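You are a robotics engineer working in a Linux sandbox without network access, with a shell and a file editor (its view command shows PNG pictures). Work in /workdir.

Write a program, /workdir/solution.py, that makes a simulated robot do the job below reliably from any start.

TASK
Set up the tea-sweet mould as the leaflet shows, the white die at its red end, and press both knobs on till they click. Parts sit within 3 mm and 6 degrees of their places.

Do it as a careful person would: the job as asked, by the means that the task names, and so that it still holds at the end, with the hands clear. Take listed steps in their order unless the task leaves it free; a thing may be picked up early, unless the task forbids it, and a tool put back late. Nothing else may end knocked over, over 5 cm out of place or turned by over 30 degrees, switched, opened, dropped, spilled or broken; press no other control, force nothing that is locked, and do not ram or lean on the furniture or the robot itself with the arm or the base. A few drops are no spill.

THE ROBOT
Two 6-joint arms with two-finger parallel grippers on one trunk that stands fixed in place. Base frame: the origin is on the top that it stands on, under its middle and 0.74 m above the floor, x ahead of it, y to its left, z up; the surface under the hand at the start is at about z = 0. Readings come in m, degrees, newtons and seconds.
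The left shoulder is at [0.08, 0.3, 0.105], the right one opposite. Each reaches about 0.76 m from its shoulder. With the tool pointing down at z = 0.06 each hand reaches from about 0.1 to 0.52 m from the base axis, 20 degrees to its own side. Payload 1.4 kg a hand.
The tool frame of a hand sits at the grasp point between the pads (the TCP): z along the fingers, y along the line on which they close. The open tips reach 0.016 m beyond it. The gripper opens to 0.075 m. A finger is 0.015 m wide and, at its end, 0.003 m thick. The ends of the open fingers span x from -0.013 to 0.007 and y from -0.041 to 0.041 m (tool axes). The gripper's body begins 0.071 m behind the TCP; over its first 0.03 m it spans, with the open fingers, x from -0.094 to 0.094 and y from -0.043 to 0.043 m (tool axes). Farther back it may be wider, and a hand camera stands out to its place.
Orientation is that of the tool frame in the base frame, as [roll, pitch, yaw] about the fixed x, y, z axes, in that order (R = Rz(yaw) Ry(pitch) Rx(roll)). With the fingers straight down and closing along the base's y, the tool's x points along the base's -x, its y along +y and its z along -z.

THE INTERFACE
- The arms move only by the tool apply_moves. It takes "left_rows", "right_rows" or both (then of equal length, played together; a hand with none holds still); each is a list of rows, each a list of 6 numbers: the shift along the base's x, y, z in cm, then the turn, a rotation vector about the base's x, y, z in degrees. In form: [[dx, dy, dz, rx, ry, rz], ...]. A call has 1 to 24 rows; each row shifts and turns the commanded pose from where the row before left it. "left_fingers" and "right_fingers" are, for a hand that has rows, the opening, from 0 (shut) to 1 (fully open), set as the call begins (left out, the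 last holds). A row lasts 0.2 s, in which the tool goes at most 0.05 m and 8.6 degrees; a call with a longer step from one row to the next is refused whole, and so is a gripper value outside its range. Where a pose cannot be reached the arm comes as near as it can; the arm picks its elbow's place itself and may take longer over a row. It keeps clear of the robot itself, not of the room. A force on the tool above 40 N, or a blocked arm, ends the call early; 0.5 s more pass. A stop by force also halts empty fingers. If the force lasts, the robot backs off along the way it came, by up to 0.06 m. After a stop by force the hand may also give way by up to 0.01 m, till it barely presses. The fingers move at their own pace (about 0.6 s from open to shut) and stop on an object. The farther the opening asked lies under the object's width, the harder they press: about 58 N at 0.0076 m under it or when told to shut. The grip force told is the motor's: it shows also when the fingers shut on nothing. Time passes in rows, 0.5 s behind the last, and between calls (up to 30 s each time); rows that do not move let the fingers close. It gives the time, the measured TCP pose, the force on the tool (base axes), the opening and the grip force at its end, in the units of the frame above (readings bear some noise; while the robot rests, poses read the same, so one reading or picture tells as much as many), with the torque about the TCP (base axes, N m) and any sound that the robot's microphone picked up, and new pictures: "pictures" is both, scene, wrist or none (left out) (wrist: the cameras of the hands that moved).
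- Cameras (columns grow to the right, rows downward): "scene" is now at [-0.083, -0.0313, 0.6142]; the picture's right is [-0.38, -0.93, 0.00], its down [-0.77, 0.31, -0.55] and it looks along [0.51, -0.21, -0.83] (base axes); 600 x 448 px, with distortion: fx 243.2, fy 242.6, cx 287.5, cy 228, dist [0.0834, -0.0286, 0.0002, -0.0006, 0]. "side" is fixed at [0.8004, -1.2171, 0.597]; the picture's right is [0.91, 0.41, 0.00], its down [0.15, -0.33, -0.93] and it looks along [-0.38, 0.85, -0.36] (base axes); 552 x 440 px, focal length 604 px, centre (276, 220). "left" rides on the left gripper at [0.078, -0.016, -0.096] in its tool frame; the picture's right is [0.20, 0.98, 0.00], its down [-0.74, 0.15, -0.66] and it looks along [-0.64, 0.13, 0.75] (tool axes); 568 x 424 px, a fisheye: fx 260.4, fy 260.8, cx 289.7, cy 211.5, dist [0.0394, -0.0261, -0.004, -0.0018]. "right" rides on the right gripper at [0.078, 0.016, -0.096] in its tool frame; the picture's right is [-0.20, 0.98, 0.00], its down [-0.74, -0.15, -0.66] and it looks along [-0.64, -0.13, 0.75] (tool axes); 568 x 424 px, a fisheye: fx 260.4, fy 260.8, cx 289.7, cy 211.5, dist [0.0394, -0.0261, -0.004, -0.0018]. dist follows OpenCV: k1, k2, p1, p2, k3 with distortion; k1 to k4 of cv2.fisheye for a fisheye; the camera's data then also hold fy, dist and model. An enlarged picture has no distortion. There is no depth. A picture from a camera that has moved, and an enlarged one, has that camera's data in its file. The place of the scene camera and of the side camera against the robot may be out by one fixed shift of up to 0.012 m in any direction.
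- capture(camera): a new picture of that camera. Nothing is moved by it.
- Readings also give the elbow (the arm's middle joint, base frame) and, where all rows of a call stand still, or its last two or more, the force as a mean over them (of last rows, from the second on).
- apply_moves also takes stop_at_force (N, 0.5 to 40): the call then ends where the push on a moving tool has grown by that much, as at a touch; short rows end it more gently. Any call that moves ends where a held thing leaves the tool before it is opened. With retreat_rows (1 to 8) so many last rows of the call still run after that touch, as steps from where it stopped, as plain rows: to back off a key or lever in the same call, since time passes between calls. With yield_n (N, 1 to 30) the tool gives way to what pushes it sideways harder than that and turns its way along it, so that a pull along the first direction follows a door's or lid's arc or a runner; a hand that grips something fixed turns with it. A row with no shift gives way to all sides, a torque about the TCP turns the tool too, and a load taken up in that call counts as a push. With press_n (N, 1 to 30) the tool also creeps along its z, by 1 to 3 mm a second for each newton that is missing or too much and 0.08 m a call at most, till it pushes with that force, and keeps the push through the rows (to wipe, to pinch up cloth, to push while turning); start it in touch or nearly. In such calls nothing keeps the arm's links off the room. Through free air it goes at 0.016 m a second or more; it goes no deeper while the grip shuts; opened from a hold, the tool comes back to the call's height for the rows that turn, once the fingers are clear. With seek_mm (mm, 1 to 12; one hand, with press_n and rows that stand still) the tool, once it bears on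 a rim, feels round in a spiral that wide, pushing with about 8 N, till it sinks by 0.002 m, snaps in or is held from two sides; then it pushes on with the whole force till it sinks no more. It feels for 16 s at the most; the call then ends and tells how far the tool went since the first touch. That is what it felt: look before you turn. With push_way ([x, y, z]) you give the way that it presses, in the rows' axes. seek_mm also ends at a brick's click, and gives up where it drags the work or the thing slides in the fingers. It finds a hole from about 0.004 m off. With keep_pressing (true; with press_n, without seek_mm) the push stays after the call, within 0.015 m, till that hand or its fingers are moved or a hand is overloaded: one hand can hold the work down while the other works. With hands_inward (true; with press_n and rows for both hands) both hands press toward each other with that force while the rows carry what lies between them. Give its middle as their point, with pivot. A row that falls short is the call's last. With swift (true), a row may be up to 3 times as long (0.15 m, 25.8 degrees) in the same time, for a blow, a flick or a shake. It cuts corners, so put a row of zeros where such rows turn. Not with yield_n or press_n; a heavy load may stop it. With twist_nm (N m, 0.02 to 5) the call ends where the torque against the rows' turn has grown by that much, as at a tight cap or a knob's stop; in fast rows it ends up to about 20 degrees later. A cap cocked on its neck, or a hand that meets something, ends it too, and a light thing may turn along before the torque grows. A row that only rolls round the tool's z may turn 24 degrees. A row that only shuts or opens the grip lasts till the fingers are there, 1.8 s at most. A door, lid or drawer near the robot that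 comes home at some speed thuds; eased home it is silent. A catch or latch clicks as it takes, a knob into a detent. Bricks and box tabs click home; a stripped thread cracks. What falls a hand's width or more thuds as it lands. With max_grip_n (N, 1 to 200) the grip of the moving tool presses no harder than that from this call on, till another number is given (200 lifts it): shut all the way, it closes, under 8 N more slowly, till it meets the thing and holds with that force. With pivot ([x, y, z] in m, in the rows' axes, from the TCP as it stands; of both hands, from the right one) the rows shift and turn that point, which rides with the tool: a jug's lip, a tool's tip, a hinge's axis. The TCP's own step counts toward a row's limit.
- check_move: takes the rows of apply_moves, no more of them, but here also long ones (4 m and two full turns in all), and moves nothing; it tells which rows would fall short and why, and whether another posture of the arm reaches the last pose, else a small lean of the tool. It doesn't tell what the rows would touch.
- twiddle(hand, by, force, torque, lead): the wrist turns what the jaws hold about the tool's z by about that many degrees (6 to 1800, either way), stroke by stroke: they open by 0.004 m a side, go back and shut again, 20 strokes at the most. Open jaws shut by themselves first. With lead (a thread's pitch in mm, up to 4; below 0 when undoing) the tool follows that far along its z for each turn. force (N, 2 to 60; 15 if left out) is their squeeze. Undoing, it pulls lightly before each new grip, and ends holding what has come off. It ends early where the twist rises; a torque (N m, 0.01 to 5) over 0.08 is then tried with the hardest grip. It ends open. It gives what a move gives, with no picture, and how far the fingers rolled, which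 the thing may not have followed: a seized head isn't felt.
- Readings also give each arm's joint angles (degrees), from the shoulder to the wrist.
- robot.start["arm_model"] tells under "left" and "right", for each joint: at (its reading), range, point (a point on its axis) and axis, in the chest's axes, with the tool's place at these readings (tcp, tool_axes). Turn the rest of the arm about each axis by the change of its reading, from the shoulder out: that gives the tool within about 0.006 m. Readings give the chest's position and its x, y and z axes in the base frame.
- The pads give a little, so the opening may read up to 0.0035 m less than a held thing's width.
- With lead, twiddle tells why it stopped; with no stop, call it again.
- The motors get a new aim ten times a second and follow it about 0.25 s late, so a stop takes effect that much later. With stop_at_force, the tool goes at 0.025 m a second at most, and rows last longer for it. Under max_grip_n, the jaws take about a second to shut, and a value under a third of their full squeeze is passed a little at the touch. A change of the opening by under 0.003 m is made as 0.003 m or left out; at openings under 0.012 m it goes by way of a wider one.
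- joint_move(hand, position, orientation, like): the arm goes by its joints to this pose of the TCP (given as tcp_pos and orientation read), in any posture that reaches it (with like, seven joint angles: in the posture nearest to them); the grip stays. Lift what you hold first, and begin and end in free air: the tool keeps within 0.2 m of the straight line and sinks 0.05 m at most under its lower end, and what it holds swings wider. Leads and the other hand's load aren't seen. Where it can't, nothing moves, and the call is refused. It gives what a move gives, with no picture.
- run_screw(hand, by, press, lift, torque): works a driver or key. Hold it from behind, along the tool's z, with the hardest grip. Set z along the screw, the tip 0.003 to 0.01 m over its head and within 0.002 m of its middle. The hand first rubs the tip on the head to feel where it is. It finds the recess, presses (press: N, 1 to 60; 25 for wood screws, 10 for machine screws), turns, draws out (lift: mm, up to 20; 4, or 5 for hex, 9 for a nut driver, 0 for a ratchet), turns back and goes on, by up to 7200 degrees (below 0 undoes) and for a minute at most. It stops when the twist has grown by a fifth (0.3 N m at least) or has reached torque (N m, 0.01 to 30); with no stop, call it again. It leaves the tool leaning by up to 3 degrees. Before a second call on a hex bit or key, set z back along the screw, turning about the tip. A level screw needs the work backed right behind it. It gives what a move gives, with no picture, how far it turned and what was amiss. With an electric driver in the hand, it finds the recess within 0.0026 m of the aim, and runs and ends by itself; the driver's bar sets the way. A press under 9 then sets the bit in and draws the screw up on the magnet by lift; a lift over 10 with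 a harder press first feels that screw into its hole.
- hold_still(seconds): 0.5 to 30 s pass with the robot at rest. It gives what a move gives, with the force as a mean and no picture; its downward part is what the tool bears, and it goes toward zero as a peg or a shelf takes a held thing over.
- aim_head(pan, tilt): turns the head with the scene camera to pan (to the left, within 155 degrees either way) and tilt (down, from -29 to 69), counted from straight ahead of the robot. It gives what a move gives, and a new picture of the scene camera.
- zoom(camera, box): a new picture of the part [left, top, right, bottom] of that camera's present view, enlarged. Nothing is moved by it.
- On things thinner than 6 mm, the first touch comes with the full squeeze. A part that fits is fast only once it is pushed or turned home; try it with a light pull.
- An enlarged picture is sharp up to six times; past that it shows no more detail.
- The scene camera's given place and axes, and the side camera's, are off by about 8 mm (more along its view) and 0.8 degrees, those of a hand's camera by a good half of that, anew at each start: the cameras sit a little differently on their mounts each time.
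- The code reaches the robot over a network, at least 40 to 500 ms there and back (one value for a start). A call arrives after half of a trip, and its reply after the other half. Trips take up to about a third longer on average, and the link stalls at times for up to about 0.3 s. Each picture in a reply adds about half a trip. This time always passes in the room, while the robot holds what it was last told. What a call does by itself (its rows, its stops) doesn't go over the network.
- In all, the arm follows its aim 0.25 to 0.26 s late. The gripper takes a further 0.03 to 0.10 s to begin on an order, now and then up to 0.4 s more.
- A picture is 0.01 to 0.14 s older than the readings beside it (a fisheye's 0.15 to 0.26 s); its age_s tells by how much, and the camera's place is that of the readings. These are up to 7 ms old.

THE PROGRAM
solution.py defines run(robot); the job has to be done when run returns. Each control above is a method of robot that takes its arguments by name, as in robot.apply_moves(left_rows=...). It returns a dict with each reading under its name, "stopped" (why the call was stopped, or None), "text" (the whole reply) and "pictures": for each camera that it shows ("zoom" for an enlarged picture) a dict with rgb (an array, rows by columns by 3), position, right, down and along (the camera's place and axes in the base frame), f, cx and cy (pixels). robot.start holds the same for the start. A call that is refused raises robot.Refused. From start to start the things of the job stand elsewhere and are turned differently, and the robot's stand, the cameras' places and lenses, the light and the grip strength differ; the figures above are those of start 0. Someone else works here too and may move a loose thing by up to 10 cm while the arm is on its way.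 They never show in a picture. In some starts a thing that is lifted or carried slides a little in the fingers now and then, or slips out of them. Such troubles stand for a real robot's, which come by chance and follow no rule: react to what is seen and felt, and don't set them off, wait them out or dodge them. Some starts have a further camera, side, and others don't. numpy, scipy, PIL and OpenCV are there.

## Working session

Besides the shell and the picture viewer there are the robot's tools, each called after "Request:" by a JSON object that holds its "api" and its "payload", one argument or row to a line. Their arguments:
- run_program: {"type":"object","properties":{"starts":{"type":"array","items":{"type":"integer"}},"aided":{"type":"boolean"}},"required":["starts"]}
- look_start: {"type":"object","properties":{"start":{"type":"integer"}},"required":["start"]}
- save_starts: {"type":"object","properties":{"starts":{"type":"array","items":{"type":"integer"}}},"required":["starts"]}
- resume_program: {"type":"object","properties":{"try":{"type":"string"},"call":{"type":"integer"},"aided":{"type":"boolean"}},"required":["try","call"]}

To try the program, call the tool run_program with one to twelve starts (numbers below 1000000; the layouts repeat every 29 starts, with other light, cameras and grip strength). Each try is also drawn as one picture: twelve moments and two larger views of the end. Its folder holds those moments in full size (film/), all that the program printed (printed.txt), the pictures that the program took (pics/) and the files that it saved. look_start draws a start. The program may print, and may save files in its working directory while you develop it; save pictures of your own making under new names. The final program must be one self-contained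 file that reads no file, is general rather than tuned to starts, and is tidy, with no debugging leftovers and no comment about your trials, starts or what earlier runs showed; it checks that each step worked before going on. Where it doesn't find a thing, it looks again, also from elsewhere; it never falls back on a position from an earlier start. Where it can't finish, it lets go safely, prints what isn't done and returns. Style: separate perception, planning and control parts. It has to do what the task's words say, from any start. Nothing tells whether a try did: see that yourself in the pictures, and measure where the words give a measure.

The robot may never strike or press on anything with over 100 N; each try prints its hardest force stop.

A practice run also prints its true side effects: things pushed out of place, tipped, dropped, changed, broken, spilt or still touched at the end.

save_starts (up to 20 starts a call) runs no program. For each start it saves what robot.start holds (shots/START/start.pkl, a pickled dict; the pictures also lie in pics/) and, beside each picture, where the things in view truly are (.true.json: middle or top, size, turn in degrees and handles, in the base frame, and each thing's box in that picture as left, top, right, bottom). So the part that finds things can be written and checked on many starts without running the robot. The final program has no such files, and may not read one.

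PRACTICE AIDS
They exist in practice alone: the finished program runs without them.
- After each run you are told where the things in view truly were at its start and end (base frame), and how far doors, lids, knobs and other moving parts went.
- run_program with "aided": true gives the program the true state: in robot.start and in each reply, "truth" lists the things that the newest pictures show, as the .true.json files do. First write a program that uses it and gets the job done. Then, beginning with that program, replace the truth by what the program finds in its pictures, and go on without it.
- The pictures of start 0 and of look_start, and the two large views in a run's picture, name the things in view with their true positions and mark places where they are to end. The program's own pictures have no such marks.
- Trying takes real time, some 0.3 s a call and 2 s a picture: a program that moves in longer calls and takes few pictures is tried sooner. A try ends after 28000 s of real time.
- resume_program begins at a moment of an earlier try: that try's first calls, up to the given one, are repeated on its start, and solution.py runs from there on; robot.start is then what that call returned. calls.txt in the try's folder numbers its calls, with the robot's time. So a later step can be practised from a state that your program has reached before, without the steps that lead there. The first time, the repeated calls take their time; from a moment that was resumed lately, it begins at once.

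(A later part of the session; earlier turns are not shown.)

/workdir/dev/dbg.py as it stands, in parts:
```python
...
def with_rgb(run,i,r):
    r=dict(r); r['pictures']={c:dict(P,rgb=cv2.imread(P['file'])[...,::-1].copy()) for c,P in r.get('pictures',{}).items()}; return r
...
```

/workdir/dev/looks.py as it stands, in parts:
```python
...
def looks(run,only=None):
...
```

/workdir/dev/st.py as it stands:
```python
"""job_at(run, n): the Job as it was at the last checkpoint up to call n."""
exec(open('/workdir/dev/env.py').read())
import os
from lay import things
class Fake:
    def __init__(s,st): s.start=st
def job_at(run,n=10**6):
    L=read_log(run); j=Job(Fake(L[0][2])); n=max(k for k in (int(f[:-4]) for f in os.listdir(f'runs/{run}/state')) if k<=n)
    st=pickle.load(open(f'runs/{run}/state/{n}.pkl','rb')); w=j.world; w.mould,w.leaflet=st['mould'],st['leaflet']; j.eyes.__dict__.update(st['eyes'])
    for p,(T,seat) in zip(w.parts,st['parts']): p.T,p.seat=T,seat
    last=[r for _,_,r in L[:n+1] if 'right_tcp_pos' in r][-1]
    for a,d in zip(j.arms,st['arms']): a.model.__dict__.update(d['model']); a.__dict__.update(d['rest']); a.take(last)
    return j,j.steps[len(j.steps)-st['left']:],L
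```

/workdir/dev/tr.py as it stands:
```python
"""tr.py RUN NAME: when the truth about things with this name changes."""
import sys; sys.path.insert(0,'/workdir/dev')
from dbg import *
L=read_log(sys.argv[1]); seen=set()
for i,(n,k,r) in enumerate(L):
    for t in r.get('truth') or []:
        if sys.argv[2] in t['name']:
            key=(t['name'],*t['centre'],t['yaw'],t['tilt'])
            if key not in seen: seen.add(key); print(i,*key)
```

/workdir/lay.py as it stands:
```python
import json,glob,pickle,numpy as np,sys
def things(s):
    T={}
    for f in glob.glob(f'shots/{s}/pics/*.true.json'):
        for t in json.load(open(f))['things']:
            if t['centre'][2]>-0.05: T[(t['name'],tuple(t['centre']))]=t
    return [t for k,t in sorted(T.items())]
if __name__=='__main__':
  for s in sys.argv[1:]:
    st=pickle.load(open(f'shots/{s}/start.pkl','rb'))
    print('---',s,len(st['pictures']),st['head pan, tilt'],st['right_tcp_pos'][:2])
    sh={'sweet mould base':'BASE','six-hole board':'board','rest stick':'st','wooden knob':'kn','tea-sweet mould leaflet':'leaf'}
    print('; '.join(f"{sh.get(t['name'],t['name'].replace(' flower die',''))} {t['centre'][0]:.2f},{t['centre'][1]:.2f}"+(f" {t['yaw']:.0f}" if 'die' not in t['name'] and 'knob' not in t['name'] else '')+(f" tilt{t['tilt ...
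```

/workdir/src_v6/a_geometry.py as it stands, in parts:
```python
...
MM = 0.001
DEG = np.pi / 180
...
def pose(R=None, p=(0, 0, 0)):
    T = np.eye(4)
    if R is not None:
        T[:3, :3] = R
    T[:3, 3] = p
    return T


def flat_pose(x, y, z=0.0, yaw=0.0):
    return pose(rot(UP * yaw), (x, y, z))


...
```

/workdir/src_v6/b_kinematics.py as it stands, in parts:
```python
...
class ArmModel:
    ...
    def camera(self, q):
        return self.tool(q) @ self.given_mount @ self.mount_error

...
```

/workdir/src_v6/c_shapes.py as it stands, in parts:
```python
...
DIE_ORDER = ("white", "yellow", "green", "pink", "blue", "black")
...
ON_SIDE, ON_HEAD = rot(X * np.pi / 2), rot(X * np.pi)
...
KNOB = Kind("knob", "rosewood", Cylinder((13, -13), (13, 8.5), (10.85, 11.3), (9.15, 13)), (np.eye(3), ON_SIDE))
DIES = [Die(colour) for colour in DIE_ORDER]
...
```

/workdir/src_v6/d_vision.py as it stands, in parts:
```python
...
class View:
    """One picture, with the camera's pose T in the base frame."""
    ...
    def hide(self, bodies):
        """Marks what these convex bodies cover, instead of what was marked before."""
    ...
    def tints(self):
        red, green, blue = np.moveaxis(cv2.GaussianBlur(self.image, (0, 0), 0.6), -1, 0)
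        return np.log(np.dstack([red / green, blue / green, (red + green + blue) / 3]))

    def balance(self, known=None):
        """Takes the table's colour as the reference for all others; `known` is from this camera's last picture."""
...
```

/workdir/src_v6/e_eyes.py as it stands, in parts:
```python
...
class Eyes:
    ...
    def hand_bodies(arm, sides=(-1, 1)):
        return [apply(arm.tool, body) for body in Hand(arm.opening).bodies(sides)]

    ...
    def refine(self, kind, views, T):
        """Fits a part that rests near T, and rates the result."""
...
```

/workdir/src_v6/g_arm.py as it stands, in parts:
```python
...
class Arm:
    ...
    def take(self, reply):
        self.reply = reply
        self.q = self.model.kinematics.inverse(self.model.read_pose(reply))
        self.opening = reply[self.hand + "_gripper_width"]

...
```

View /workdir/v/m.png

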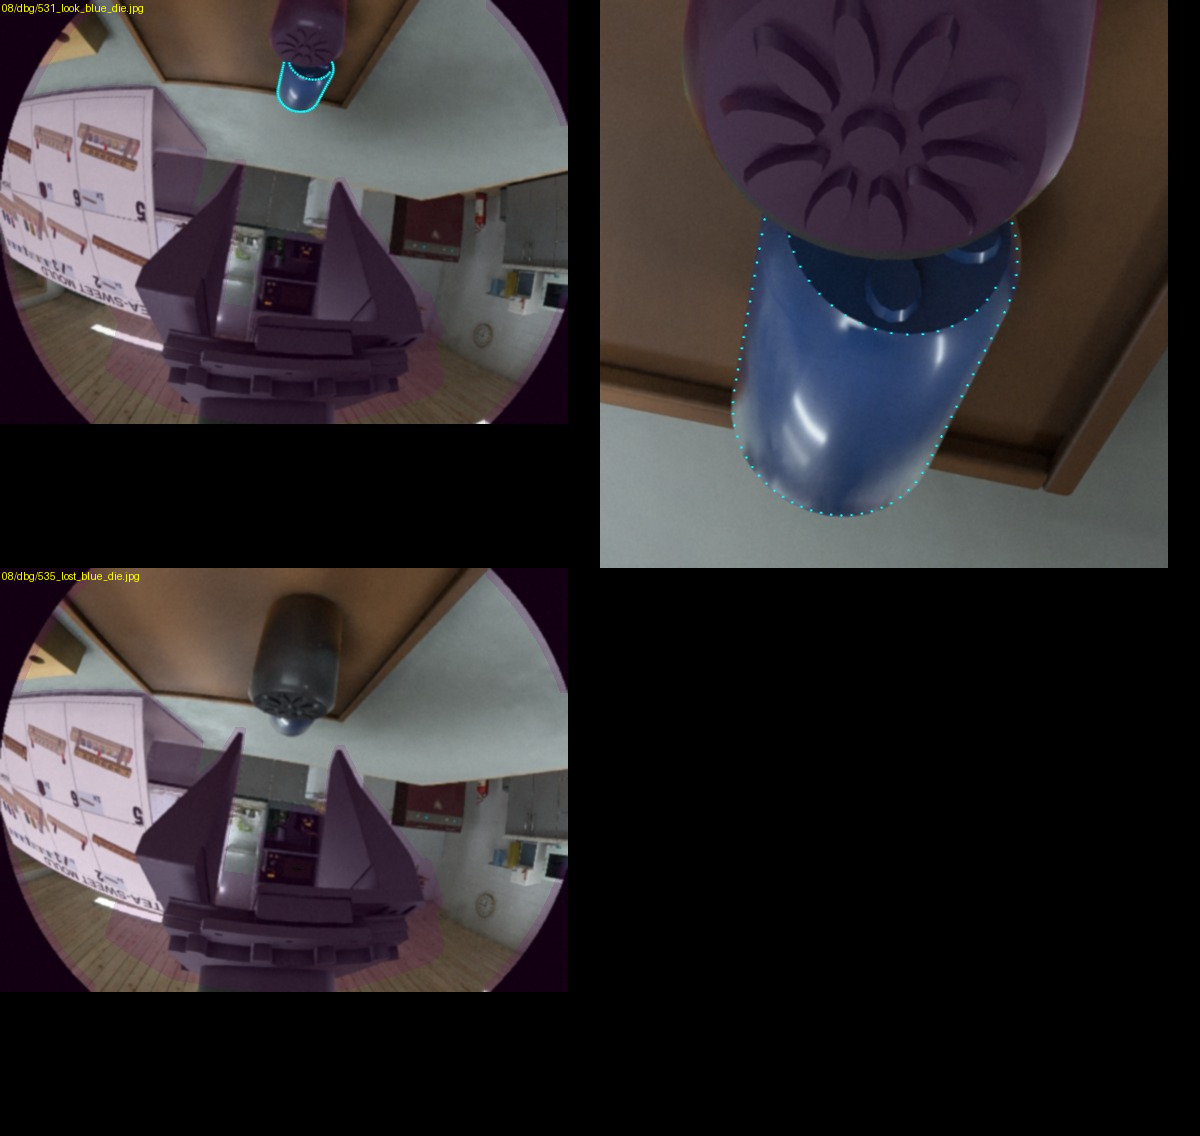

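```bash
cd /workdir && grep -n "knob\|MISHAP" runs/020_start203/dbg.txt | tail -n +30 | cut -c1-220 | tail -90; python dev/tr.py 020_start203 knob | tail -40
```

```text
554:[969 1813s] plan knob: right 1.64 [-42.35   5.84 119.88  42.35  90.07   3.38] tilt 10.0 0.0 [-1.74  0.    9.47] False None
555:[973 1820s] end knob: 0.41 True 1
556:[973 1820s] look knob: 0.84 [ 274.61 -485.55   19.53] [ 0.76  2.01 -0.14] 1.0
557:[973 1820s] plan knob: right 1.05 [-41.96   5.7  120.08  42.3   90.13   3.77] tilt 10.0 0.0 [-1.74  0.    9.47] False None
560:[978 1832s] end knob: 0.41 True 1
561:[978 1832s] look knob: 0.87 [ 274.26 -486.74   19.58] [-0.35 -1.18  0.05] 1.0
563:[985 1850s] MISHAP: Mishap('practice drop')
567:[995 1855s] finds knob: [(0.7, 251.0, -423.0, 20.0, 1), (0.55, 417.0, -382.0, 20.0, 0)]
569:[995 1855s] plan knob: right 1.68 [-33.66  -6.72 132.35  42.62  88.91  -2.82] tilt 10.0 0.0 [-1.74  0.    9.47] False None
570:[998 1862s] track knob: 0.65 [(0.77, 1)]
571:[999 1862s] end knob: None False 0
572:[999 1862s] look knob: 0.89 [ 251.28 -423.04   19.53] [ 0.73  0.07 -0.44] 0.0
573:[999 1862s] plan knob: right 3.26 [-33.08  -9.82 134.84  43.89 101.42  51.57] tilt 75.0 0.0 [-9.66  0.   -2.59] 0 [ 0.39 -0.24  0.01]
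574:[1002 1867s] end knob: 0.78 True 1
575:[1002 1867s] look knob: 0.74 [ 249.7  -423.61   20.12] [-1.59 -0.58  0.58] 1.0
576:[1002 1867s] plan knob: right 2.05 [-36.14  -6.91 132.37  45.01  95.89  39.22] tilt 10.0 0.0 [-1.74  0.    9.47] False None
579:[1008 1882s] end knob: 5.21 False 0
580:[1008 1882s] look knob: 0.9 [ 249.56 -423.88   19.69] [-0.14 -0.27 -0.42] 0.0
581:[1008 1882s] plan knob: right 2.16 [-33.5  -10.03 134.96  44.1  101.52  52.17] tilt 75.0 0.0 [-9.66  0.   -2.59] 0 [ 0.39 -0.24  0.01]
583:[1012 1890s] end knob: 4.93 False 0
584:[1012 1890s] look knob: 0.86 [ 249.06 -424.19   19.85] [-0.5  -0.31  0.15] 0.0
588:[1022 1923s] plan knob: left 1.35 [ 53.76  61.8   42.46  36.02  72.   -17.96] tilt -46.0 0.0 [ 7.19  0.   11.5 ] 1 [0.31 0.3  0.01]
589:[1028 1942s] end knob: 0.26 True 0
590:[1028 1942s] look knob: 0.89 [ 394.01 -247.38   12.14] [ 1.51 -5.63 -0.11] 0.01
591:[1028 1942s] plan knob: left 1.2 [ 54.08  64.06  38.15  37.84  72.68 -17.16] tilt -46.0 0.0 [ 7.19  0.   11.5 ] 1 [0.31 0.3  0.01]
594:[1033 1956s] end knob: 0.35 True 0
595:[1033 1956s] look knob: 0.76 [ 396.3  -248.68   12.6 ] [ 2.29 -1.3   0.45] 0.01
600:[1044 1990s] plan knob: left 1.8 [  0.84   3.11 125.43  44.48  90.59   1.16] tilt 10.0 0.0 [-1.74  0.    9.47] False None
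601:[1049 1998s] end knob: 0.27 True 1
602:[1049 1998s] look knob: 0.88 [305.03 294.25  12.52] [-1.09 -0.46  0.05] 1.0
603:[1049 1998s] plan knob: left 1.23 [  0.94   2.88 125.66  44.48  90.6    1.26] tilt 10.0 0.0 [-1.74  0.    9.47] False None
605:[1053 2006s] end knob: 0.33 True 1
606:[1053 2006s] look knob: 0.87 [305.34 293.66  12.44] [ 0.31 -0.59 -0.08] 1.0
608:[1059 2020s] inspect knob: (138, 140) [ 0.    0.6   0.14 -0.03 -0.75 -0.02] (675, 757) [ 0.93 -1.4   0.59 -0.22 -0.04 -0.36]
610:[1062 2025s] inspect knob: (138, 142) [ 0.25 -0.01 -0.16  0.1  -0.43 -0.02] (619, 686) [-0.33  0.99  0.45  0.07 -0.06  0.2 ]
617:[1072 2051s] finds knob: []
619:[1075 2057s] finds knob: []
621:[1077 2061s] finds knob: [(0.76, 418.0, -381.0, 20.0, 0)]
623:[1077 2061s] plan knob: right 1.59 [-13.4   18.33 104.44  41.68  82.72 -24.97] tilt 75.0 0.0 [-9.66  0.   -2.59] 0 [ 0.39 -0.24  0.01]
624:[1081 2067s] end knob: 1.62 True 1
625:[1081 2067s] look knob: 0.7 [ 419.86 -378.96   13.06] [ 2.35  1.82 -6.88] 1.0
626:[1081 2067s] plan knob: right 1.79 [-11.93  23.23  99.16  46.64  84.85 -25.77] tilt 10.0 0.0 [-1.74  0.    9.47] False None
629:[1086 2081s] track knob: 0.64 [(0.66, 7)]
630:[1087 2081s] end knob: 1.13 True 1
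631:[1087 2081s] look knob: 0.67 [ 416.55 -379.82   19.99] [-3.31 -0.86  6.93] 1.0
632:[1087 2081s] plan knob: right 1.05 [-12.16  22.14  99.06  47.86  84.82 -26.  ] tilt 10.0 0.0 [-1.74  0.    9.47] False None
635:[1092 2092s] end knob: 1.24 True 1
636:[1092 2092s] look knob: 0.67 [ 416.6  -380.94   19.99] [ 0.04 -1.12 -0.  ] 1.0
639:[1098 2106s] inspect knob: (98, 142) [ 1.53 -0.92 -3.21  0.18 -0.28 -0.02] (415, 454) [-0.6   1.36 -0.19 -0.19 -0.04  0.26]
642:[1101 2111s] inspect knob: (105, 144) [ 0.11 -0.13 -0.09  0.09  0.48 -0.02] (325, 354) [ 0.09 -0.02  0.25  0.03  0.05 -0.07]
656:[1119 2168s] inspect knob: (98, 143) [ 0.25  0.24 -1.55  0.16  1.14 -0.03] (338, 360) [-0.13  0.03  0.02  0.01  0.01  0.04]
668:[1134 2220s] MISHAP: Mishap('the knob at the plain end does not go into its place')
675:[1151 2248s] plan knob: right 1.59 [  1.36  17.74 106.41  43.89  89.58   2.16] tilt 10.0 0.0 [-1.74  0.    9.47] False None
676:[1155 2257s] end knob: 0.54 True 1
677:[1155 2257s] look knob: 0.79 [ 404.14 -289.26   19.88] [2.27 0.82 4.81] 1.0
678:[1155 2257s] plan knob: right 1.01 [  1.48  17.85 105.09  45.09  89.6    2.28] tilt 10.0 0.0 [-1.74  0.    9.47] False None
681:[1158 2268s] track knob: 0.63 [(0.7, 9)]
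682:[1159 2268s] end knob: 0.66 True 1
683:[1159 2268s] look knob: 0.75 [ 404.48 -290.07   19.13] [ 0.33 -0.81 -0.76] 1.0
686:[1165 2280s] inspect knob: (96, 144) [-0.3  -0.94  0.3   0.2  -0.88 -0.01] (424, 455) [ 0.35  0.56  0.4  -0.18  0.13 -0.13]
690:[1169 2290s] inspect knob: (100, 144) [-0.27 -0.13  1.26  0.13 -0.84 -0.  ] (352, 387) [-0.38 -0.92 -0.42 -0.05  0.01  0.13]
695:[1173 2300s] inspect knob: (94, 144) [ 0.19  0.03 -0.11  0.06 -0.43  0.01] (350, 384) [-0.47 -0.13 -0.03 -0.01  0.02  0.02]
700:[1177 2309s] inspect knob: (100, 144) [ 0.15 -0.04  0.04  0.04 -0.49  0.01] (364, 391) [-0.24 -0.5   0.03 -0.08 -0.02  0.09]
714:[1195 2366s] inspect knob: (86, 144) [-0.04  0.13  0.53  0.07 -0.55 -0.  ] (368, 393) [-0.08 -0.1  -0.14  0.01  0.03  0.04]
726:[1210 2419s] MISHAP: Mishap('the knob at the plain end does not go into its place')
733:[1227 2449s] plan knob: right 1.58 [ 13.32  17.61 106.23  44.18  88.96  -0.82] tilt 10.0 0.0 [-1.74  0.    9.47] False None
734:[1231 2458s] end knob: 1.06 True 1
735:[1231 2458s] look knob: 0.76 [ 390.97 -222.31   19.98] [-1.58 -1.12  3.53] 1.0
736:[1231 2458s] plan knob: right 1.01 [ 13.2   16.99 106.21  44.83  88.94  -0.94] tilt 10.0 0.0 [-1.74  0.    9.47] False None
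739:[1235 2470s] track knob: 0.69 [(0.7, 8)]
740:[1236 2470s] end knob: 0.55 False 0
741:[1236 2470s] look knob: 0.76 [ 396.09 -221.82   12.91] [ 5.12  0.5  -7.07] -0.0
742:[1236 2470s] plan knob: right 0.57 [ 13.03  14.12 111.8   37.05  89.33   0.98] tilt -75.0 0.0 [9.66 0.   2.59] 0 [0.14 0.01 0.01]
744:[1240 2478s] end knob: 0.32 True 0
745:[1240 2478s] look knob: 0.88 [ 393.05 -223.38   12.69] [-3.04 -1.56 -0.22] 0.0
749:[1250 2508s] plan knob: right 0.67 [ 76.77 -12.86 149.64  -3.23  88.68   0.42] tilt -46.0 0.0 [ 7.19  0.   11.5 ] 1 [ 0.1  -0.55  0.01]
750:[1254 2514s] end knob: 0.36 True 0
751:[1254 2514s] look knob: 0.72 [137.71  11.48  13.57] [1.76 0.68 0.06] -0.0
752:[1254 2514s] plan knob: right 0.07 [ 76.47 -12.59 149.43  -3.29  88.63   0.37] tilt -46.0 0.0 [ 7.19  0.   11.5 ] 1 [ 0.1  -0.55  0.01]
754:[1257 2522s] track knob: 0.59 [(0.5, 7), (0.21, 120)]
755:[1258 2522s] end knob: 0.38 True 0
756:[1258 2522s] look knob: 0.65 [137.99  12.78  13.76] [0.28 1.3  0.2 ] 0.0
760:[1269 2558s] plan knob: right 1.59 [-82.22   1.29 126.93  39.74  88.46  -6.36] tilt 10.0 0.0 [-1.74  0.    9.47] False None
761:[1274 2567s] end knob: 0.4 True 1
762:[1274 2567s] look knob: 0.87 [ 102.46 -558.18   12.69] [ 2.9  -5.02  2.71] 1.0
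763:[1274 2567s] plan knob: right 1.01 [-81.76   2.17 125.34  40.43  88.54  -5.91] tilt 10.0 0.0 [-1.74  0.    9.47] False None
766:[1279 2578s] end knob: 0.41 True 1
767:[1279 2578s] look knob: 0.87 [ 102.93 -557.65   13.  ] [0.48 0.53 0.31] 1.0
769:[1285 2592s] inspect knob: (132, 141) [ 0.36 -0.45 -0.73 -0.05 -0.55 -0.03] (410, 447) [-0.84 -0.62 -0.2  -0.17 -0.01  0.21]
772:[1289 2602s] inspect knob: (137, 141) [ 0.02 -0.03 -0.02 -0.01  0.01 -0.03] (343, 365) [ 0.93  0.44  0.29 -0.01  0.05 -0.15]
1184 wooden knob 0.263 -0.31 0.089 -97.0 87
1185 wooden knob 0.264 -0.31 0.089 -97.0 87
1186 wooden knob 0.26 -0.31 0.09 -99.0 86
1187 wooden knob 0.26 -0.309 0.09 -97.0 87
1188 wooden knob 0.259 -0.309 0.089 -97.0 88
1189 wooden knob 0.259 -0.309 0.09 -100.0 86
1190 wooden knob 0.259 -0.309 0.09 -98.0 87
1191 wooden knob 0.259 -0.309 0.089 -96.0 88
1192 wooden knob 0.259 -0.309 0.09 -99.0 86
1196 wooden knob 0.259 -0.309 0.09 -99.0 87
1199 wooden knob 0.259 -0.308 0.089 -97.0 88
1201 wooden knob 0.259 -0.308 0.09 -100.0 86
1204 wooden knob 0.259 -0.308 0.09 -99.0 86
1206 wooden knob 0.259 -0.308 0.089 -96.0 89
1209 wooden knob 0.259 -0.308 0.089 -96.0 88
1210 wooden knob 0.26 -0.308 0.09 -99.0 86
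1212 wooden knob 0.253 -0.307 0.122 -101.0 84
1213 wooden knob 0.393 -0.219 0.036 -83.0 86
1214 wooden knob 0.39 -0.219 0.017 -83.0 85
1215 wooden knob 0.393 -0.219 0.014 -81.0 87
1217 wooden knob 0.393 -0.222 0.013 -77.0 90
1243 wooden knob 0.394 -0.223 0.013 -77.0 90
1244 wooden knob 0.139 0.008 0.042 -13.0 90
1246 wooden knob 0.137 0.004 0.021 -14.0 89
1247 wooden knob 0.138 0.01 0.013 -12.0 90
1261 wooden knob 0.14 0.01 0.013 -12.0 90
1262 wooden knob 0.318 -0.316 0.103 -96.0 35
1263 wooden knob 0.106 -0.554 0.044 -133.0 8
1264 wooden knob 0.105 -0.553 0.044 -133.0 8
1265 wooden knob 0.103 -0.553 0.026 -133.0 7
1266 wooden knob 0.103 -0.553 0.015 -133.0 8
1267 wooden knob 0.105 -0.554 0.015 -133.0 8
1268 wooden knob 0.105 -0.555 0.013 -133.0 0
1283 wooden knob 0.261 -0.316 0.109 -62.0 0
1286 wooden knob 0.261 -0.312 0.092 -62.0 1
1287 wooden knob 0.261 -0.31 0.092 -61.0 1
1290 wooden knob 0.26 -0.31 0.08 -62.0 1
1291 wooden knob 0.26 -0.31 0.079 -62.0 1
1292 wooden knob 0.26 -0.309 0.078 -62.0 1
1293 wooden knob 0.26 -0.309 0.078 -62.0 0
```

```bash
cd /workdir && cat dev/z12.py dev/tr.py dev/sumr.py dev/u5.py
```

```text
"""Texture of end faces in the look zooms."""
exec(open('/workdir/dev/env.py').read())
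import os
def relief(view,T,z,show=False):
    steps=np.arange(-12,12.1,0.4)*MM
    grid=np.stack(np.meshgrid(steps,steps,z),-1)[:,:,0]
    px=view.project(apply(T,grid)).astype(np.float32)
    patch=np.log(cv2.remap(cv2.GaussianBlur(view.image.mean(2),(0,0),1.0),px,None,cv2.INTER_LINEAR,borderMode=cv2.BORDER_REPLICATE)+10)
    inside=(np.linalg.norm(grid[...,:2],axis=2)<8*MM)
    slope=np.hypot(*np.gradient(patch))
    return np.percentile(slope[inside],(30,90)),patch
rows=[];ims=[]
for d in sorted(glob.glob('/workdir/runs/018_start*')):
    run=os.path.basename(d); L=read_log(run)
    j=None
    from dbg import STATE
    exec(open('/workdir/dev/st.py').read().split('class Fake')[0].split('\n',2)[2]) if 0 else None
    class Fake:
        def __init__(s,st): s.start=st
    job=Job(Fake(L[0][2])); st=pickle.load(open(sorted(glob.glob(d+'/state/*.pkl'))[0],'rb')) if glob.glob(d+'/state/*.pkl') else None
    if st is None: continue
    for a,dd in zip(job.arms,st['arms']): a.model.__dict__.update(dd['model'])
    for l in open(d+'/dbg.txt'):
        if '] look ' in l and ('die' in l or 'knob' in l):
            n=int(l[1:].split()[0]); name=l.split('look ')[1].split(':')[0]; p=np.array(l.split(':')[1].split('[')[1].split(']')[0].split(),float)*MM; up=float(l.split()[-1])
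            if up<.5 or L[n][0]!='zoom': continue
            kind=KNOB if name=='knob' else DIES[DIE_ORDER.index(name.split()[0])]
            arm=[a for a in job.arms if a.hand==L[n][1]['camera']][0]; arm.take([r for _,_,r in L[:n] if 'right_tcp_pos' in r][-1])
            v=View(with_rgb(run,n,L[n][2])['pictures']['zoom'],arm.model.camera(arm.q)); T=pose(p=p); z=kind.solid.half[1]
            e=apply(inv(T),v.eye)-UP*z; r,patch=relief(v,T,z); rows.append((name,e[2]/np.linalg.norm(e),*r,run,n)); ims.append((name,r[1],patch))
pickle.dump((rows,ims),open('/workdir/v/relief.pkl','wb'))
for name in ['knob']+[d.name for d in DIES]:
    R=np.array([r[1:4] for r in rows if r[0]==name]); print(name,len(R),'cos',np.percentile(R[:,0],(0,50,100)),'p30',np.percentile(R[:,1],(0,50,100))*100,'p90',np.percentile(R[:,2],(0,10,50,90,100))*100,'ratio',np.percentile(R[:,2]/R[:,1],(0,10,50,90,100)))
"""tr.py RUN NAME: when the truth about things with this name changes."""
import sys; sys.path.insert(0,'/workdir/dev')
from dbg import *
L=read_log(sys.argv[1]); seen=set()
for i,(n,k,r) in enumerate(L):
    for t in r.get('truth') or []:
        if sys.argv[2] in t['name']:
            key=(t['name'],*t['centre'],t['yaw'],t['tilt'])
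            if key not in seen: seen.add(key); print(i,*key)
"""sumr.py NNN: one line per try of a batch."""
import sys,glob,re,os
for d in sorted(glob.glob(f'/workdir/runs/{sys.argv[1]}_start*'),key=lambda d:int(d.split('start')[1])):
    s=int(d.split('start')[1]); P=[l.strip() for l in open(d+'/printed.txt')] if os.path.exists(d+'/printed.txt') else []
    t=open(d+'/dbg.txt').read() if os.path.exists(d+'/dbg.txt') else ''
    print(s,'L%d'%(s%29),(re.findall(r'\[(\d+ \d+s)\]',t) or [''])[-1],'followed',t.count('followed:'),'2nd',t.count('second descent'),'|',' / '.join(p.replace('Trouble: ','')[:110] for p in P))
exec(open('/workdir/dev/env.py').read())
from lay import things
class Fake:
    def __init__(s,st): s.start=st
def truth_job(s):
    st=pickle.load(open(f'shots/{s}/start.pkl','rb')); j=Job(Fake(st)); w=j.world
    for t in things(s):
        n=t['name']; T=flat_pose(*t['centre'],t['yaw']*DEG)
        if 'base' in n: w.mould=levelled(T)
        elif 'leaflet' in n: w.leaflet=levelled(T)@flat_pose(0,-.0965)
        elif 'tray' not in n:
            k=STICK if 'stick' in n else KNOB if 'knob' in n else BOARD if 'board' in n else DIES[DIE_ORDER.index(n.split()[0])]
            free=[p for p in w.loose(k) if p.T is None]
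            if free: free[0].T=T@flat_pose(0,0,0,np.pi/2*(k is STICK))
    if w.leaflet is None: w.leaflet=w.mould@flat_pose(0,.22)
    return j
if __name__=='__main__':
  spots=np.array([(x,y,0) for x in np.arange(.1,.22,.01) for y in np.arange(-.2,.1,.01)]+[(x,y,0) for x in np.arange(.2,.4,.01) for y in np.arange(-.62,-.55,.01)])
  for s in sys.argv[1:]:
    j=truth_job(s); t0=time.time(); out=[len(j.planner.viewpoints(a)) for a in j.arms]
    for step in j.steps:
        ps=[p for p in j.world.loose(step.kind) if p.T is not None]
        if not ps: out.append('?'); continue
        p=min(ps,key=lambda p:gap(p.T,j.world.mould@step.seat)); txt=''
        for _ in range(3):
            pl=j.planner.transfer(p,step,spots)
            if pl is None: txt+=f'NONE{p.T[:2,3]}'; break
            txt+=f"{pl.arm.hand[0]}{np.degrees(np.arcsin(pl.grip.carried[0,2])):.0f}{f"X" if abs(pl.grip.hold[1,1])<.999 else ""}({pl.cost:.0f})"
            if pl.spot is None: break
            p.T=pl.spot; txt+='>'
        out.append(txt); p.seat=step.seat; j.world.move_mould(j.world.mould)
    print(s,*out,f'{time.time()-t0:.0f}s')
```

```bash
cd /workdir && cat > dev/q1.py <<'EOF'
"""Lying or standing: scores of the hypotheses in the close looks."""
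exec(open('/workdir/dev/st.py').read())
def cases(runs,names=('knob',)):
    for run in runs:
        d='/workdir/runs/'+run
        if not glob.glob(d+'/state/*.pkl'): continue
        job,_,L=job_at(run)
        for l in open(d+'/dbg.txt'):
            if '] look ' in l and any(n in l for n in names):
                n=int(l[1:].split()[0]); name=l.split('look ')[1].split(':')[0]; p=np.array(l.split(':')[1].split('[')[1].split(']')[0].split(),float)*MM
                if L[n][0]!='zoom': continue
                kind=KNOB if name=='knob' else DIES[DIE_ORDER.index(name.split()[0])]
                hand=L[n][1]['camera']; arm=[a for a in job.arms if a.hand==hand][0]; arm.take([r for _,_,r in L[:n] if 'right_tcp_pos' in r][-1])
                T=arm.model.camera(arm.q); wide=View(with_rgb(run,n-1,L[n-1][2])['pictures'][hand],T); bodies=job.eyes.hand_bodies(arm); wide.hide(bodies); wide.balance(job.eyes.tints.get(hand))
                zoom=View(with_rgb(run,n,L[n][2])['pictures']['zoom'],T); zoom.table=wide.table; zoom.hide(bodies)
                tr=[t for t in L[n-1][2].get('truth',[]) if ('wooden knob' if kind is KNOB else name.split()[0]) in t['name'] and np.linalg.norm(t['centre']-p)<.03]
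                if tr: yield run,n,job,kind,[wide,zoom],p,tr[0]
if __name__=='__main__':
    runs=[os.path.basename(d) for pat in sys.argv[1:] for d in sorted(glob.glob('/workdir/runs/'+pat))]
    for run,n,job,kind,views,p,t in cases(runs):
        t0=time.time(); e=job.eyes
        up=e.refine(kind,views,pose(p=p)); head=e.refine(kind,views,pose(ON_HEAD,p))
        ly=[e.refine(kind,views,flat_pose(*p,a*DEG)@pose(ON_SIDE)) for a in range(0,360,30)]
        best=max(ly,key=lambda f:f.score)
        print(run,n,'tilt',t['tilt'],'up %.2f head %.2f lying %.2f'%(up.score,head.score,best.score),np.array([f.score for f in ly]),'%.1fs'%(time.time()-t0),flush=True)
EOF
python dev/q1.py '020_start203' '020_start213' '018_start17*' '018_start18[0-4]'
```

```text
020_start203 947 tilt 0 up 0.83 head 0.84 lying 0.68 [0.68 0.65 0.63 0.62 0.6  0.61 0.64 0.63 0.58 0.67 0.6  0.65] 0.7s
020_start203 952 tilt 0 up 0.84 head 0.81 lying 0.79 [0.72 0.7  0.68 0.63 0.58 0.64 0.79 0.67 0.59 0.63 0.56 0.68] 0.8s
020_start203 973 tilt 0 up 0.84 head 0.88 lying 0.70 [0.68 0.67 0.64 0.68 0.58 0.69 0.58 0.61 0.61 0.59 0.58 0.7 ] 0.7s
020_start203 978 tilt 0 up 0.87 head 0.83 lying 0.75 [0.68 0.7  0.71 0.6  0.6  0.64 0.75 0.65 0.72 0.53 0.64 0.61] 0.7s
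020_start203 999 tilt 90 up 0.64 head 0.62 lying 0.89 [0.89 0.89 0.6  0.54 0.54 0.54 0.69 0.67 0.57 0.5  0.51 0.64] 0.7s
020_start203 1002 tilt 90 up 0.74 head 0.68 lying 0.82 [0.82 0.82 0.61 0.67 0.56 0.6  0.75 0.73 0.58 0.63 0.64 0.64] 0.7s
020_start203 1008 tilt 90 up 0.77 head 0.73 lying 0.90 [0.9  0.9  0.59 0.6  0.64 0.62 0.83 0.83 0.6  0.61 0.59 0.64] 0.7s
020_start203 1012 tilt 90 up 0.76 head 0.70 lying 0.87 [0.87 0.86 0.56 0.67 0.54 0.79 0.78 0.78 0.59 0.68 0.59 0.72] 0.8s
020_start203 1028 tilt 90 up 0.56 head 0.53 lying 0.89 [0.88 0.88 0.55 0.51 0.56 0.87 0.88 0.89 0.57 0.54 0.57 0.55] 0.6s
020_start203 1033 tilt 90 up 0.52 head 0.46 lying 0.77 [0.77 0.77 0.45 0.48 0.45 0.42 0.76 0.76 0.52 0.5  0.48 0.48] 0.8s
020_start203 1049 tilt 0 up 0.87 head 0.62 lying 0.65 [0.58 0.58 0.59 0.65 0.64 0.56 0.52 0.59 0.52 0.61 0.56 0.52] 0.7s
020_start203 1053 tilt 0 up 0.87 head 0.64 lying 0.74 [0.57 0.53 0.64 0.74 0.7  0.61 0.47 0.6  0.57 0.66 0.64 0.53] 0.7s
020_start203 1081 tilt 107 up 0.70 head 0.59 lying 0.74 [0.74 0.73 0.53 0.72 0.73 0.61 0.68 0.65 0.58 0.73 0.71 0.55] 0.7s
020_start203 1087 tilt 107 up 0.69 head 0.67 lying 0.75 [0.67 0.64 0.54 0.74 0.75 0.58 0.64 0.67 0.5  0.72 0.69 0.5 ] 0.8s
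020_start203 1092 tilt 107 up 0.69 head 0.60 lying 0.74 [0.7  0.65 0.52 0.74 0.73 0.6  0.66 0.67 0.52 0.71 0.69 0.58] 0.8s
020_start203 1155 tilt 90 up 0.79 head 0.75 lying 0.95 [0.62 0.57 0.81 0.8  0.65 0.65 0.65 0.62 0.95 0.95 0.71 0.61] 0.7s
020_start203 1159 tilt 90 up 0.68 head 0.79 lying 0.92 [0.58 0.61 0.8  0.8  0.57 0.56 0.57 0.64 0.91 0.92 0.7  0.5 ] 0.7s
020_start203 1231 tilt 90 up 0.75 head 0.75 lying 0.93 [0.71 0.71 0.69 0.77 0.77 0.58 0.64 0.69 0.59 0.93 0.93 0.65] 0.7s
020_start203 1236 tilt 90 up 0.70 head 0.76 lying 0.90 [0.59 0.57 0.68 0.77 0.76 0.6  0.56 0.57 0.88 0.89 0.9  0.71] 0.7s
020_start203 1240 tilt 90 up 0.64 head 0.74 lying 0.88 [0.52 0.58 0.69 0.81 0.81 0.53 0.51 0.45 0.65 0.88 0.88 0.67] 0.7s
020_start203 1254 tilt 90 up 0.59 head 0.59 lying 0.72 [0.72 0.45 0.49 0.51 0.43 0.72 0.72 0.44 0.44 0.43 0.44 0.72] 0.7s
020_start203 1258 tilt 90 up 0.50 head 0.50 lying 0.65 [0.65 0.42 0.48 0.41 0.47 0.64 0.63 0.44 0.47 0.42 0.45 0.65] 0.8s
020_start203 1274 tilt 0 up 0.88 head 0.67 lying 0.68 [0.67 0.64 0.58 0.66 0.68 0.57 0.63 0.61 0.63 0.63 0.58 0.64] 0.7s
020_start203 1279 tilt 0 up 0.87 head 0.69 lying 0.73 [0.73 0.68 0.61 0.58 0.63 0.67 0.67 0.6  0.6  0.53 0.58 0.71] 0.7s
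020_start213 703 tilt 0 up 0.90 head 0.77 lying 0.67 [0.67 0.6  0.57 0.62 0.65 0.6  0.6  0.52 0.62 0.65 0.65 0.66] 0.7s
020_start213 707 tilt 0 up 0.81 head 0.61 lying 0.68 [0.67 0.63 0.58 0.64 0.63 0.6  0.66 0.62 0.68 0.65 0.65 0.66] 0.7s
020_start213 728 tilt 90 up 0.60 head 0.55 lying 0.86 [0.84 0.49 0.6  0.74 0.86 0.86 0.86 0.5  0.57 0.59 0.83 0.83] 0.3s
020_start213 743 tilt 90 up 0.54 head 0.49 lying 0.86 [0.81 0.51 0.57 0.76 0.86 0.86 0.85 0.5  0.58 0.55 0.82 0.81] 0.3s
020_start213 758 tilt 0 up 0.88 head 0.88 lying 0.75 [0.69 0.71 0.72 0.61 0.63 0.65 0.62 0.74 0.75 0.59 0.63 0.69] 0.7s
020_start213 762 tilt 0 up 0.92 head 0.85 lying 0.80 [0.8  0.79 0.79 0.72 0.6  0.67 0.75 0.77 0.72 0.63 0.69 0.6 ] 0.7s
020_start213 783 tilt 180 up 0.81 head 0.85 lying 0.72 [0.67 0.7  0.71 0.69 0.6  0.62 0.62 0.7  0.72 0.66 0.62 0.67] 0.7s
020_start213 786 tilt 180 up 0.78 head 0.93 lying 0.83 [0.62 0.77 0.8  0.78 0.69 0.68 0.65 0.79 0.83 0.83 0.68 0.67] 0.7s
020_start213 790 tilt 180 up 0.68 head 0.90 lying 0.82 [0.7  0.79 0.77 0.8  0.71 0.69 0.63 0.82 0.79 0.8  0.69 0.63] 0.7s
020_start213 803 tilt 90 up 0.74 head 0.69 lying 0.92 [0.63 0.76 0.92 0.92 0.61 0.65 0.62 0.9  0.91 0.91 0.65 0.55] 0.7s
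020_start213 807 tilt 90 up 0.60 head 0.66 lying 0.87 [0.61 0.72 0.87 0.85 0.67 0.58 0.64 0.76 0.86 0.86 0.63 0.55] 0.7s
020_start213 822 tilt 0 up 0.92 head 0.75 lying 0.72 [0.72 0.6  0.61 0.65 0.61 0.64 0.64 0.63 0.64 0.63 0.65 0.7 ] 0.7s
020_start213 827 tilt 0 up 0.94 head 0.83 lying 0.82 [0.8  0.67 0.62 0.6  0.8  0.81 0.76 0.62 0.58 0.64 0.82 0.81] 0.7s
020_start213 851 tilt 90 up 0.53 head 0.49 lying 0.87 [0.83 0.54 0.56 0.58 0.86 0.87 0.86 0.49 0.56 0.58 0.82 0.83] 0.4s
018_start174 298 tilt 0 up 0.91 head 0.91 lying 0.81 [0.74 0.75 0.66 0.59 0.62 0.67 0.81 0.81 0.72 0.61 0.55 0.65] 0.7s
018_start174 303 tilt 0 up 0.91 head 0.88 lying 0.80 [0.79 0.8  0.76 0.64 0.64 0.66 0.8  0.78 0.68 0.61 0.58 0.73] 0.7s
018_start174 325 tilt 0 up 0.89 head 0.91 lying 0.75 [0.71 0.69 0.7  0.67 0.62 0.65 0.65 0.68 0.75 0.68 0.64 0.68] 0.7s
018_start174 329 tilt 0 up 0.89 head 0.86 lying 0.76 [0.75 0.76 0.76 0.7  0.69 0.66 0.7  0.75 0.71 0.62 0.62 0.63] 0.7s
018_start179 333 tilt 0 up 0.86 head 0.92 lying 0.70 [0.68 0.64 0.7  0.58 0.57 0.56 0.7  0.67 0.63 0.56 0.52 0.7 ] 0.7s
018_start179 338 tilt 0 up 0.82 head 0.78 lying 0.75 [0.68 0.66 0.64 0.63 0.57 0.65 0.75 0.73 0.74 0.52 0.56 0.66] 0.7s
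018_start179 365 tilt 0 up 0.86 head 0.87 lying 0.70 [0.64 0.64 0.7  0.66 0.63 0.65 0.5  0.69 0.69 0.67 0.64 0.61] 0.7s
018_start179 370 tilt 0 up 0.87 head 0.84 lying 0.77 [0.61 0.71 0.7  0.64 0.62 0.61 0.54 0.76 0.76 0.77 0.56 0.59] 0.7s
018_start180 333 tilt 0 up 0.84 head 0.86 lying 0.70 [0.67 0.69 0.7  0.67 0.7  0.56 0.56 0.61 0.62 0.61 0.61 0.64] 0.7s
018_start180 338 tilt 0 up 0.88 head 0.86 lying 0.82 [0.65 0.64 0.75 0.73 0.7  0.57 0.64 0.71 0.81 0.77 0.82 0.6 ] 0.7s
018_start180 360 tilt 0 up 0.87 head 0.87 lying 0.73 [0.6  0.67 0.67 0.71 0.61 0.6  0.54 0.73 0.65 0.57 0.61 0.62] 0.7s
018_start180 364 tilt 0 up 0.90 head 0.86 lying 0.80 [0.66 0.73 0.76 0.74 0.67 0.61 0.67 0.77 0.78 0.8  0.64 0.66] 0.7s
018_start182 312 tilt 0 up 0.85 head 0.87 lying 0.70 [0.65 0.67 0.68 0.63 0.67 0.65 0.63 0.64 0.7  0.58 0.62 0.66] 0.7s
018_start182 317 tilt 0 up 0.87 head 0.85 lying 0.78 [0.66 0.72 0.75 0.66 0.71 0.63 0.69 0.77 0.78 0.64 0.69 0.62] 0.6s
018_start182 344 tilt 0 up 0.84 head 0.65 lying 0.67 [0.64 0.61 0.65 0.67 0.67 0.65 0.66 0.59 0.61 0.62 0.58 0.62] 0.6s
018_start182 349 tilt 0 up 0.87 head 0.58 lying 0.71 [0.6  0.65 0.69 0.71 0.65 0.66 0.67 0.57 0.63 0.68 0.63 0.65] 0.6s
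```

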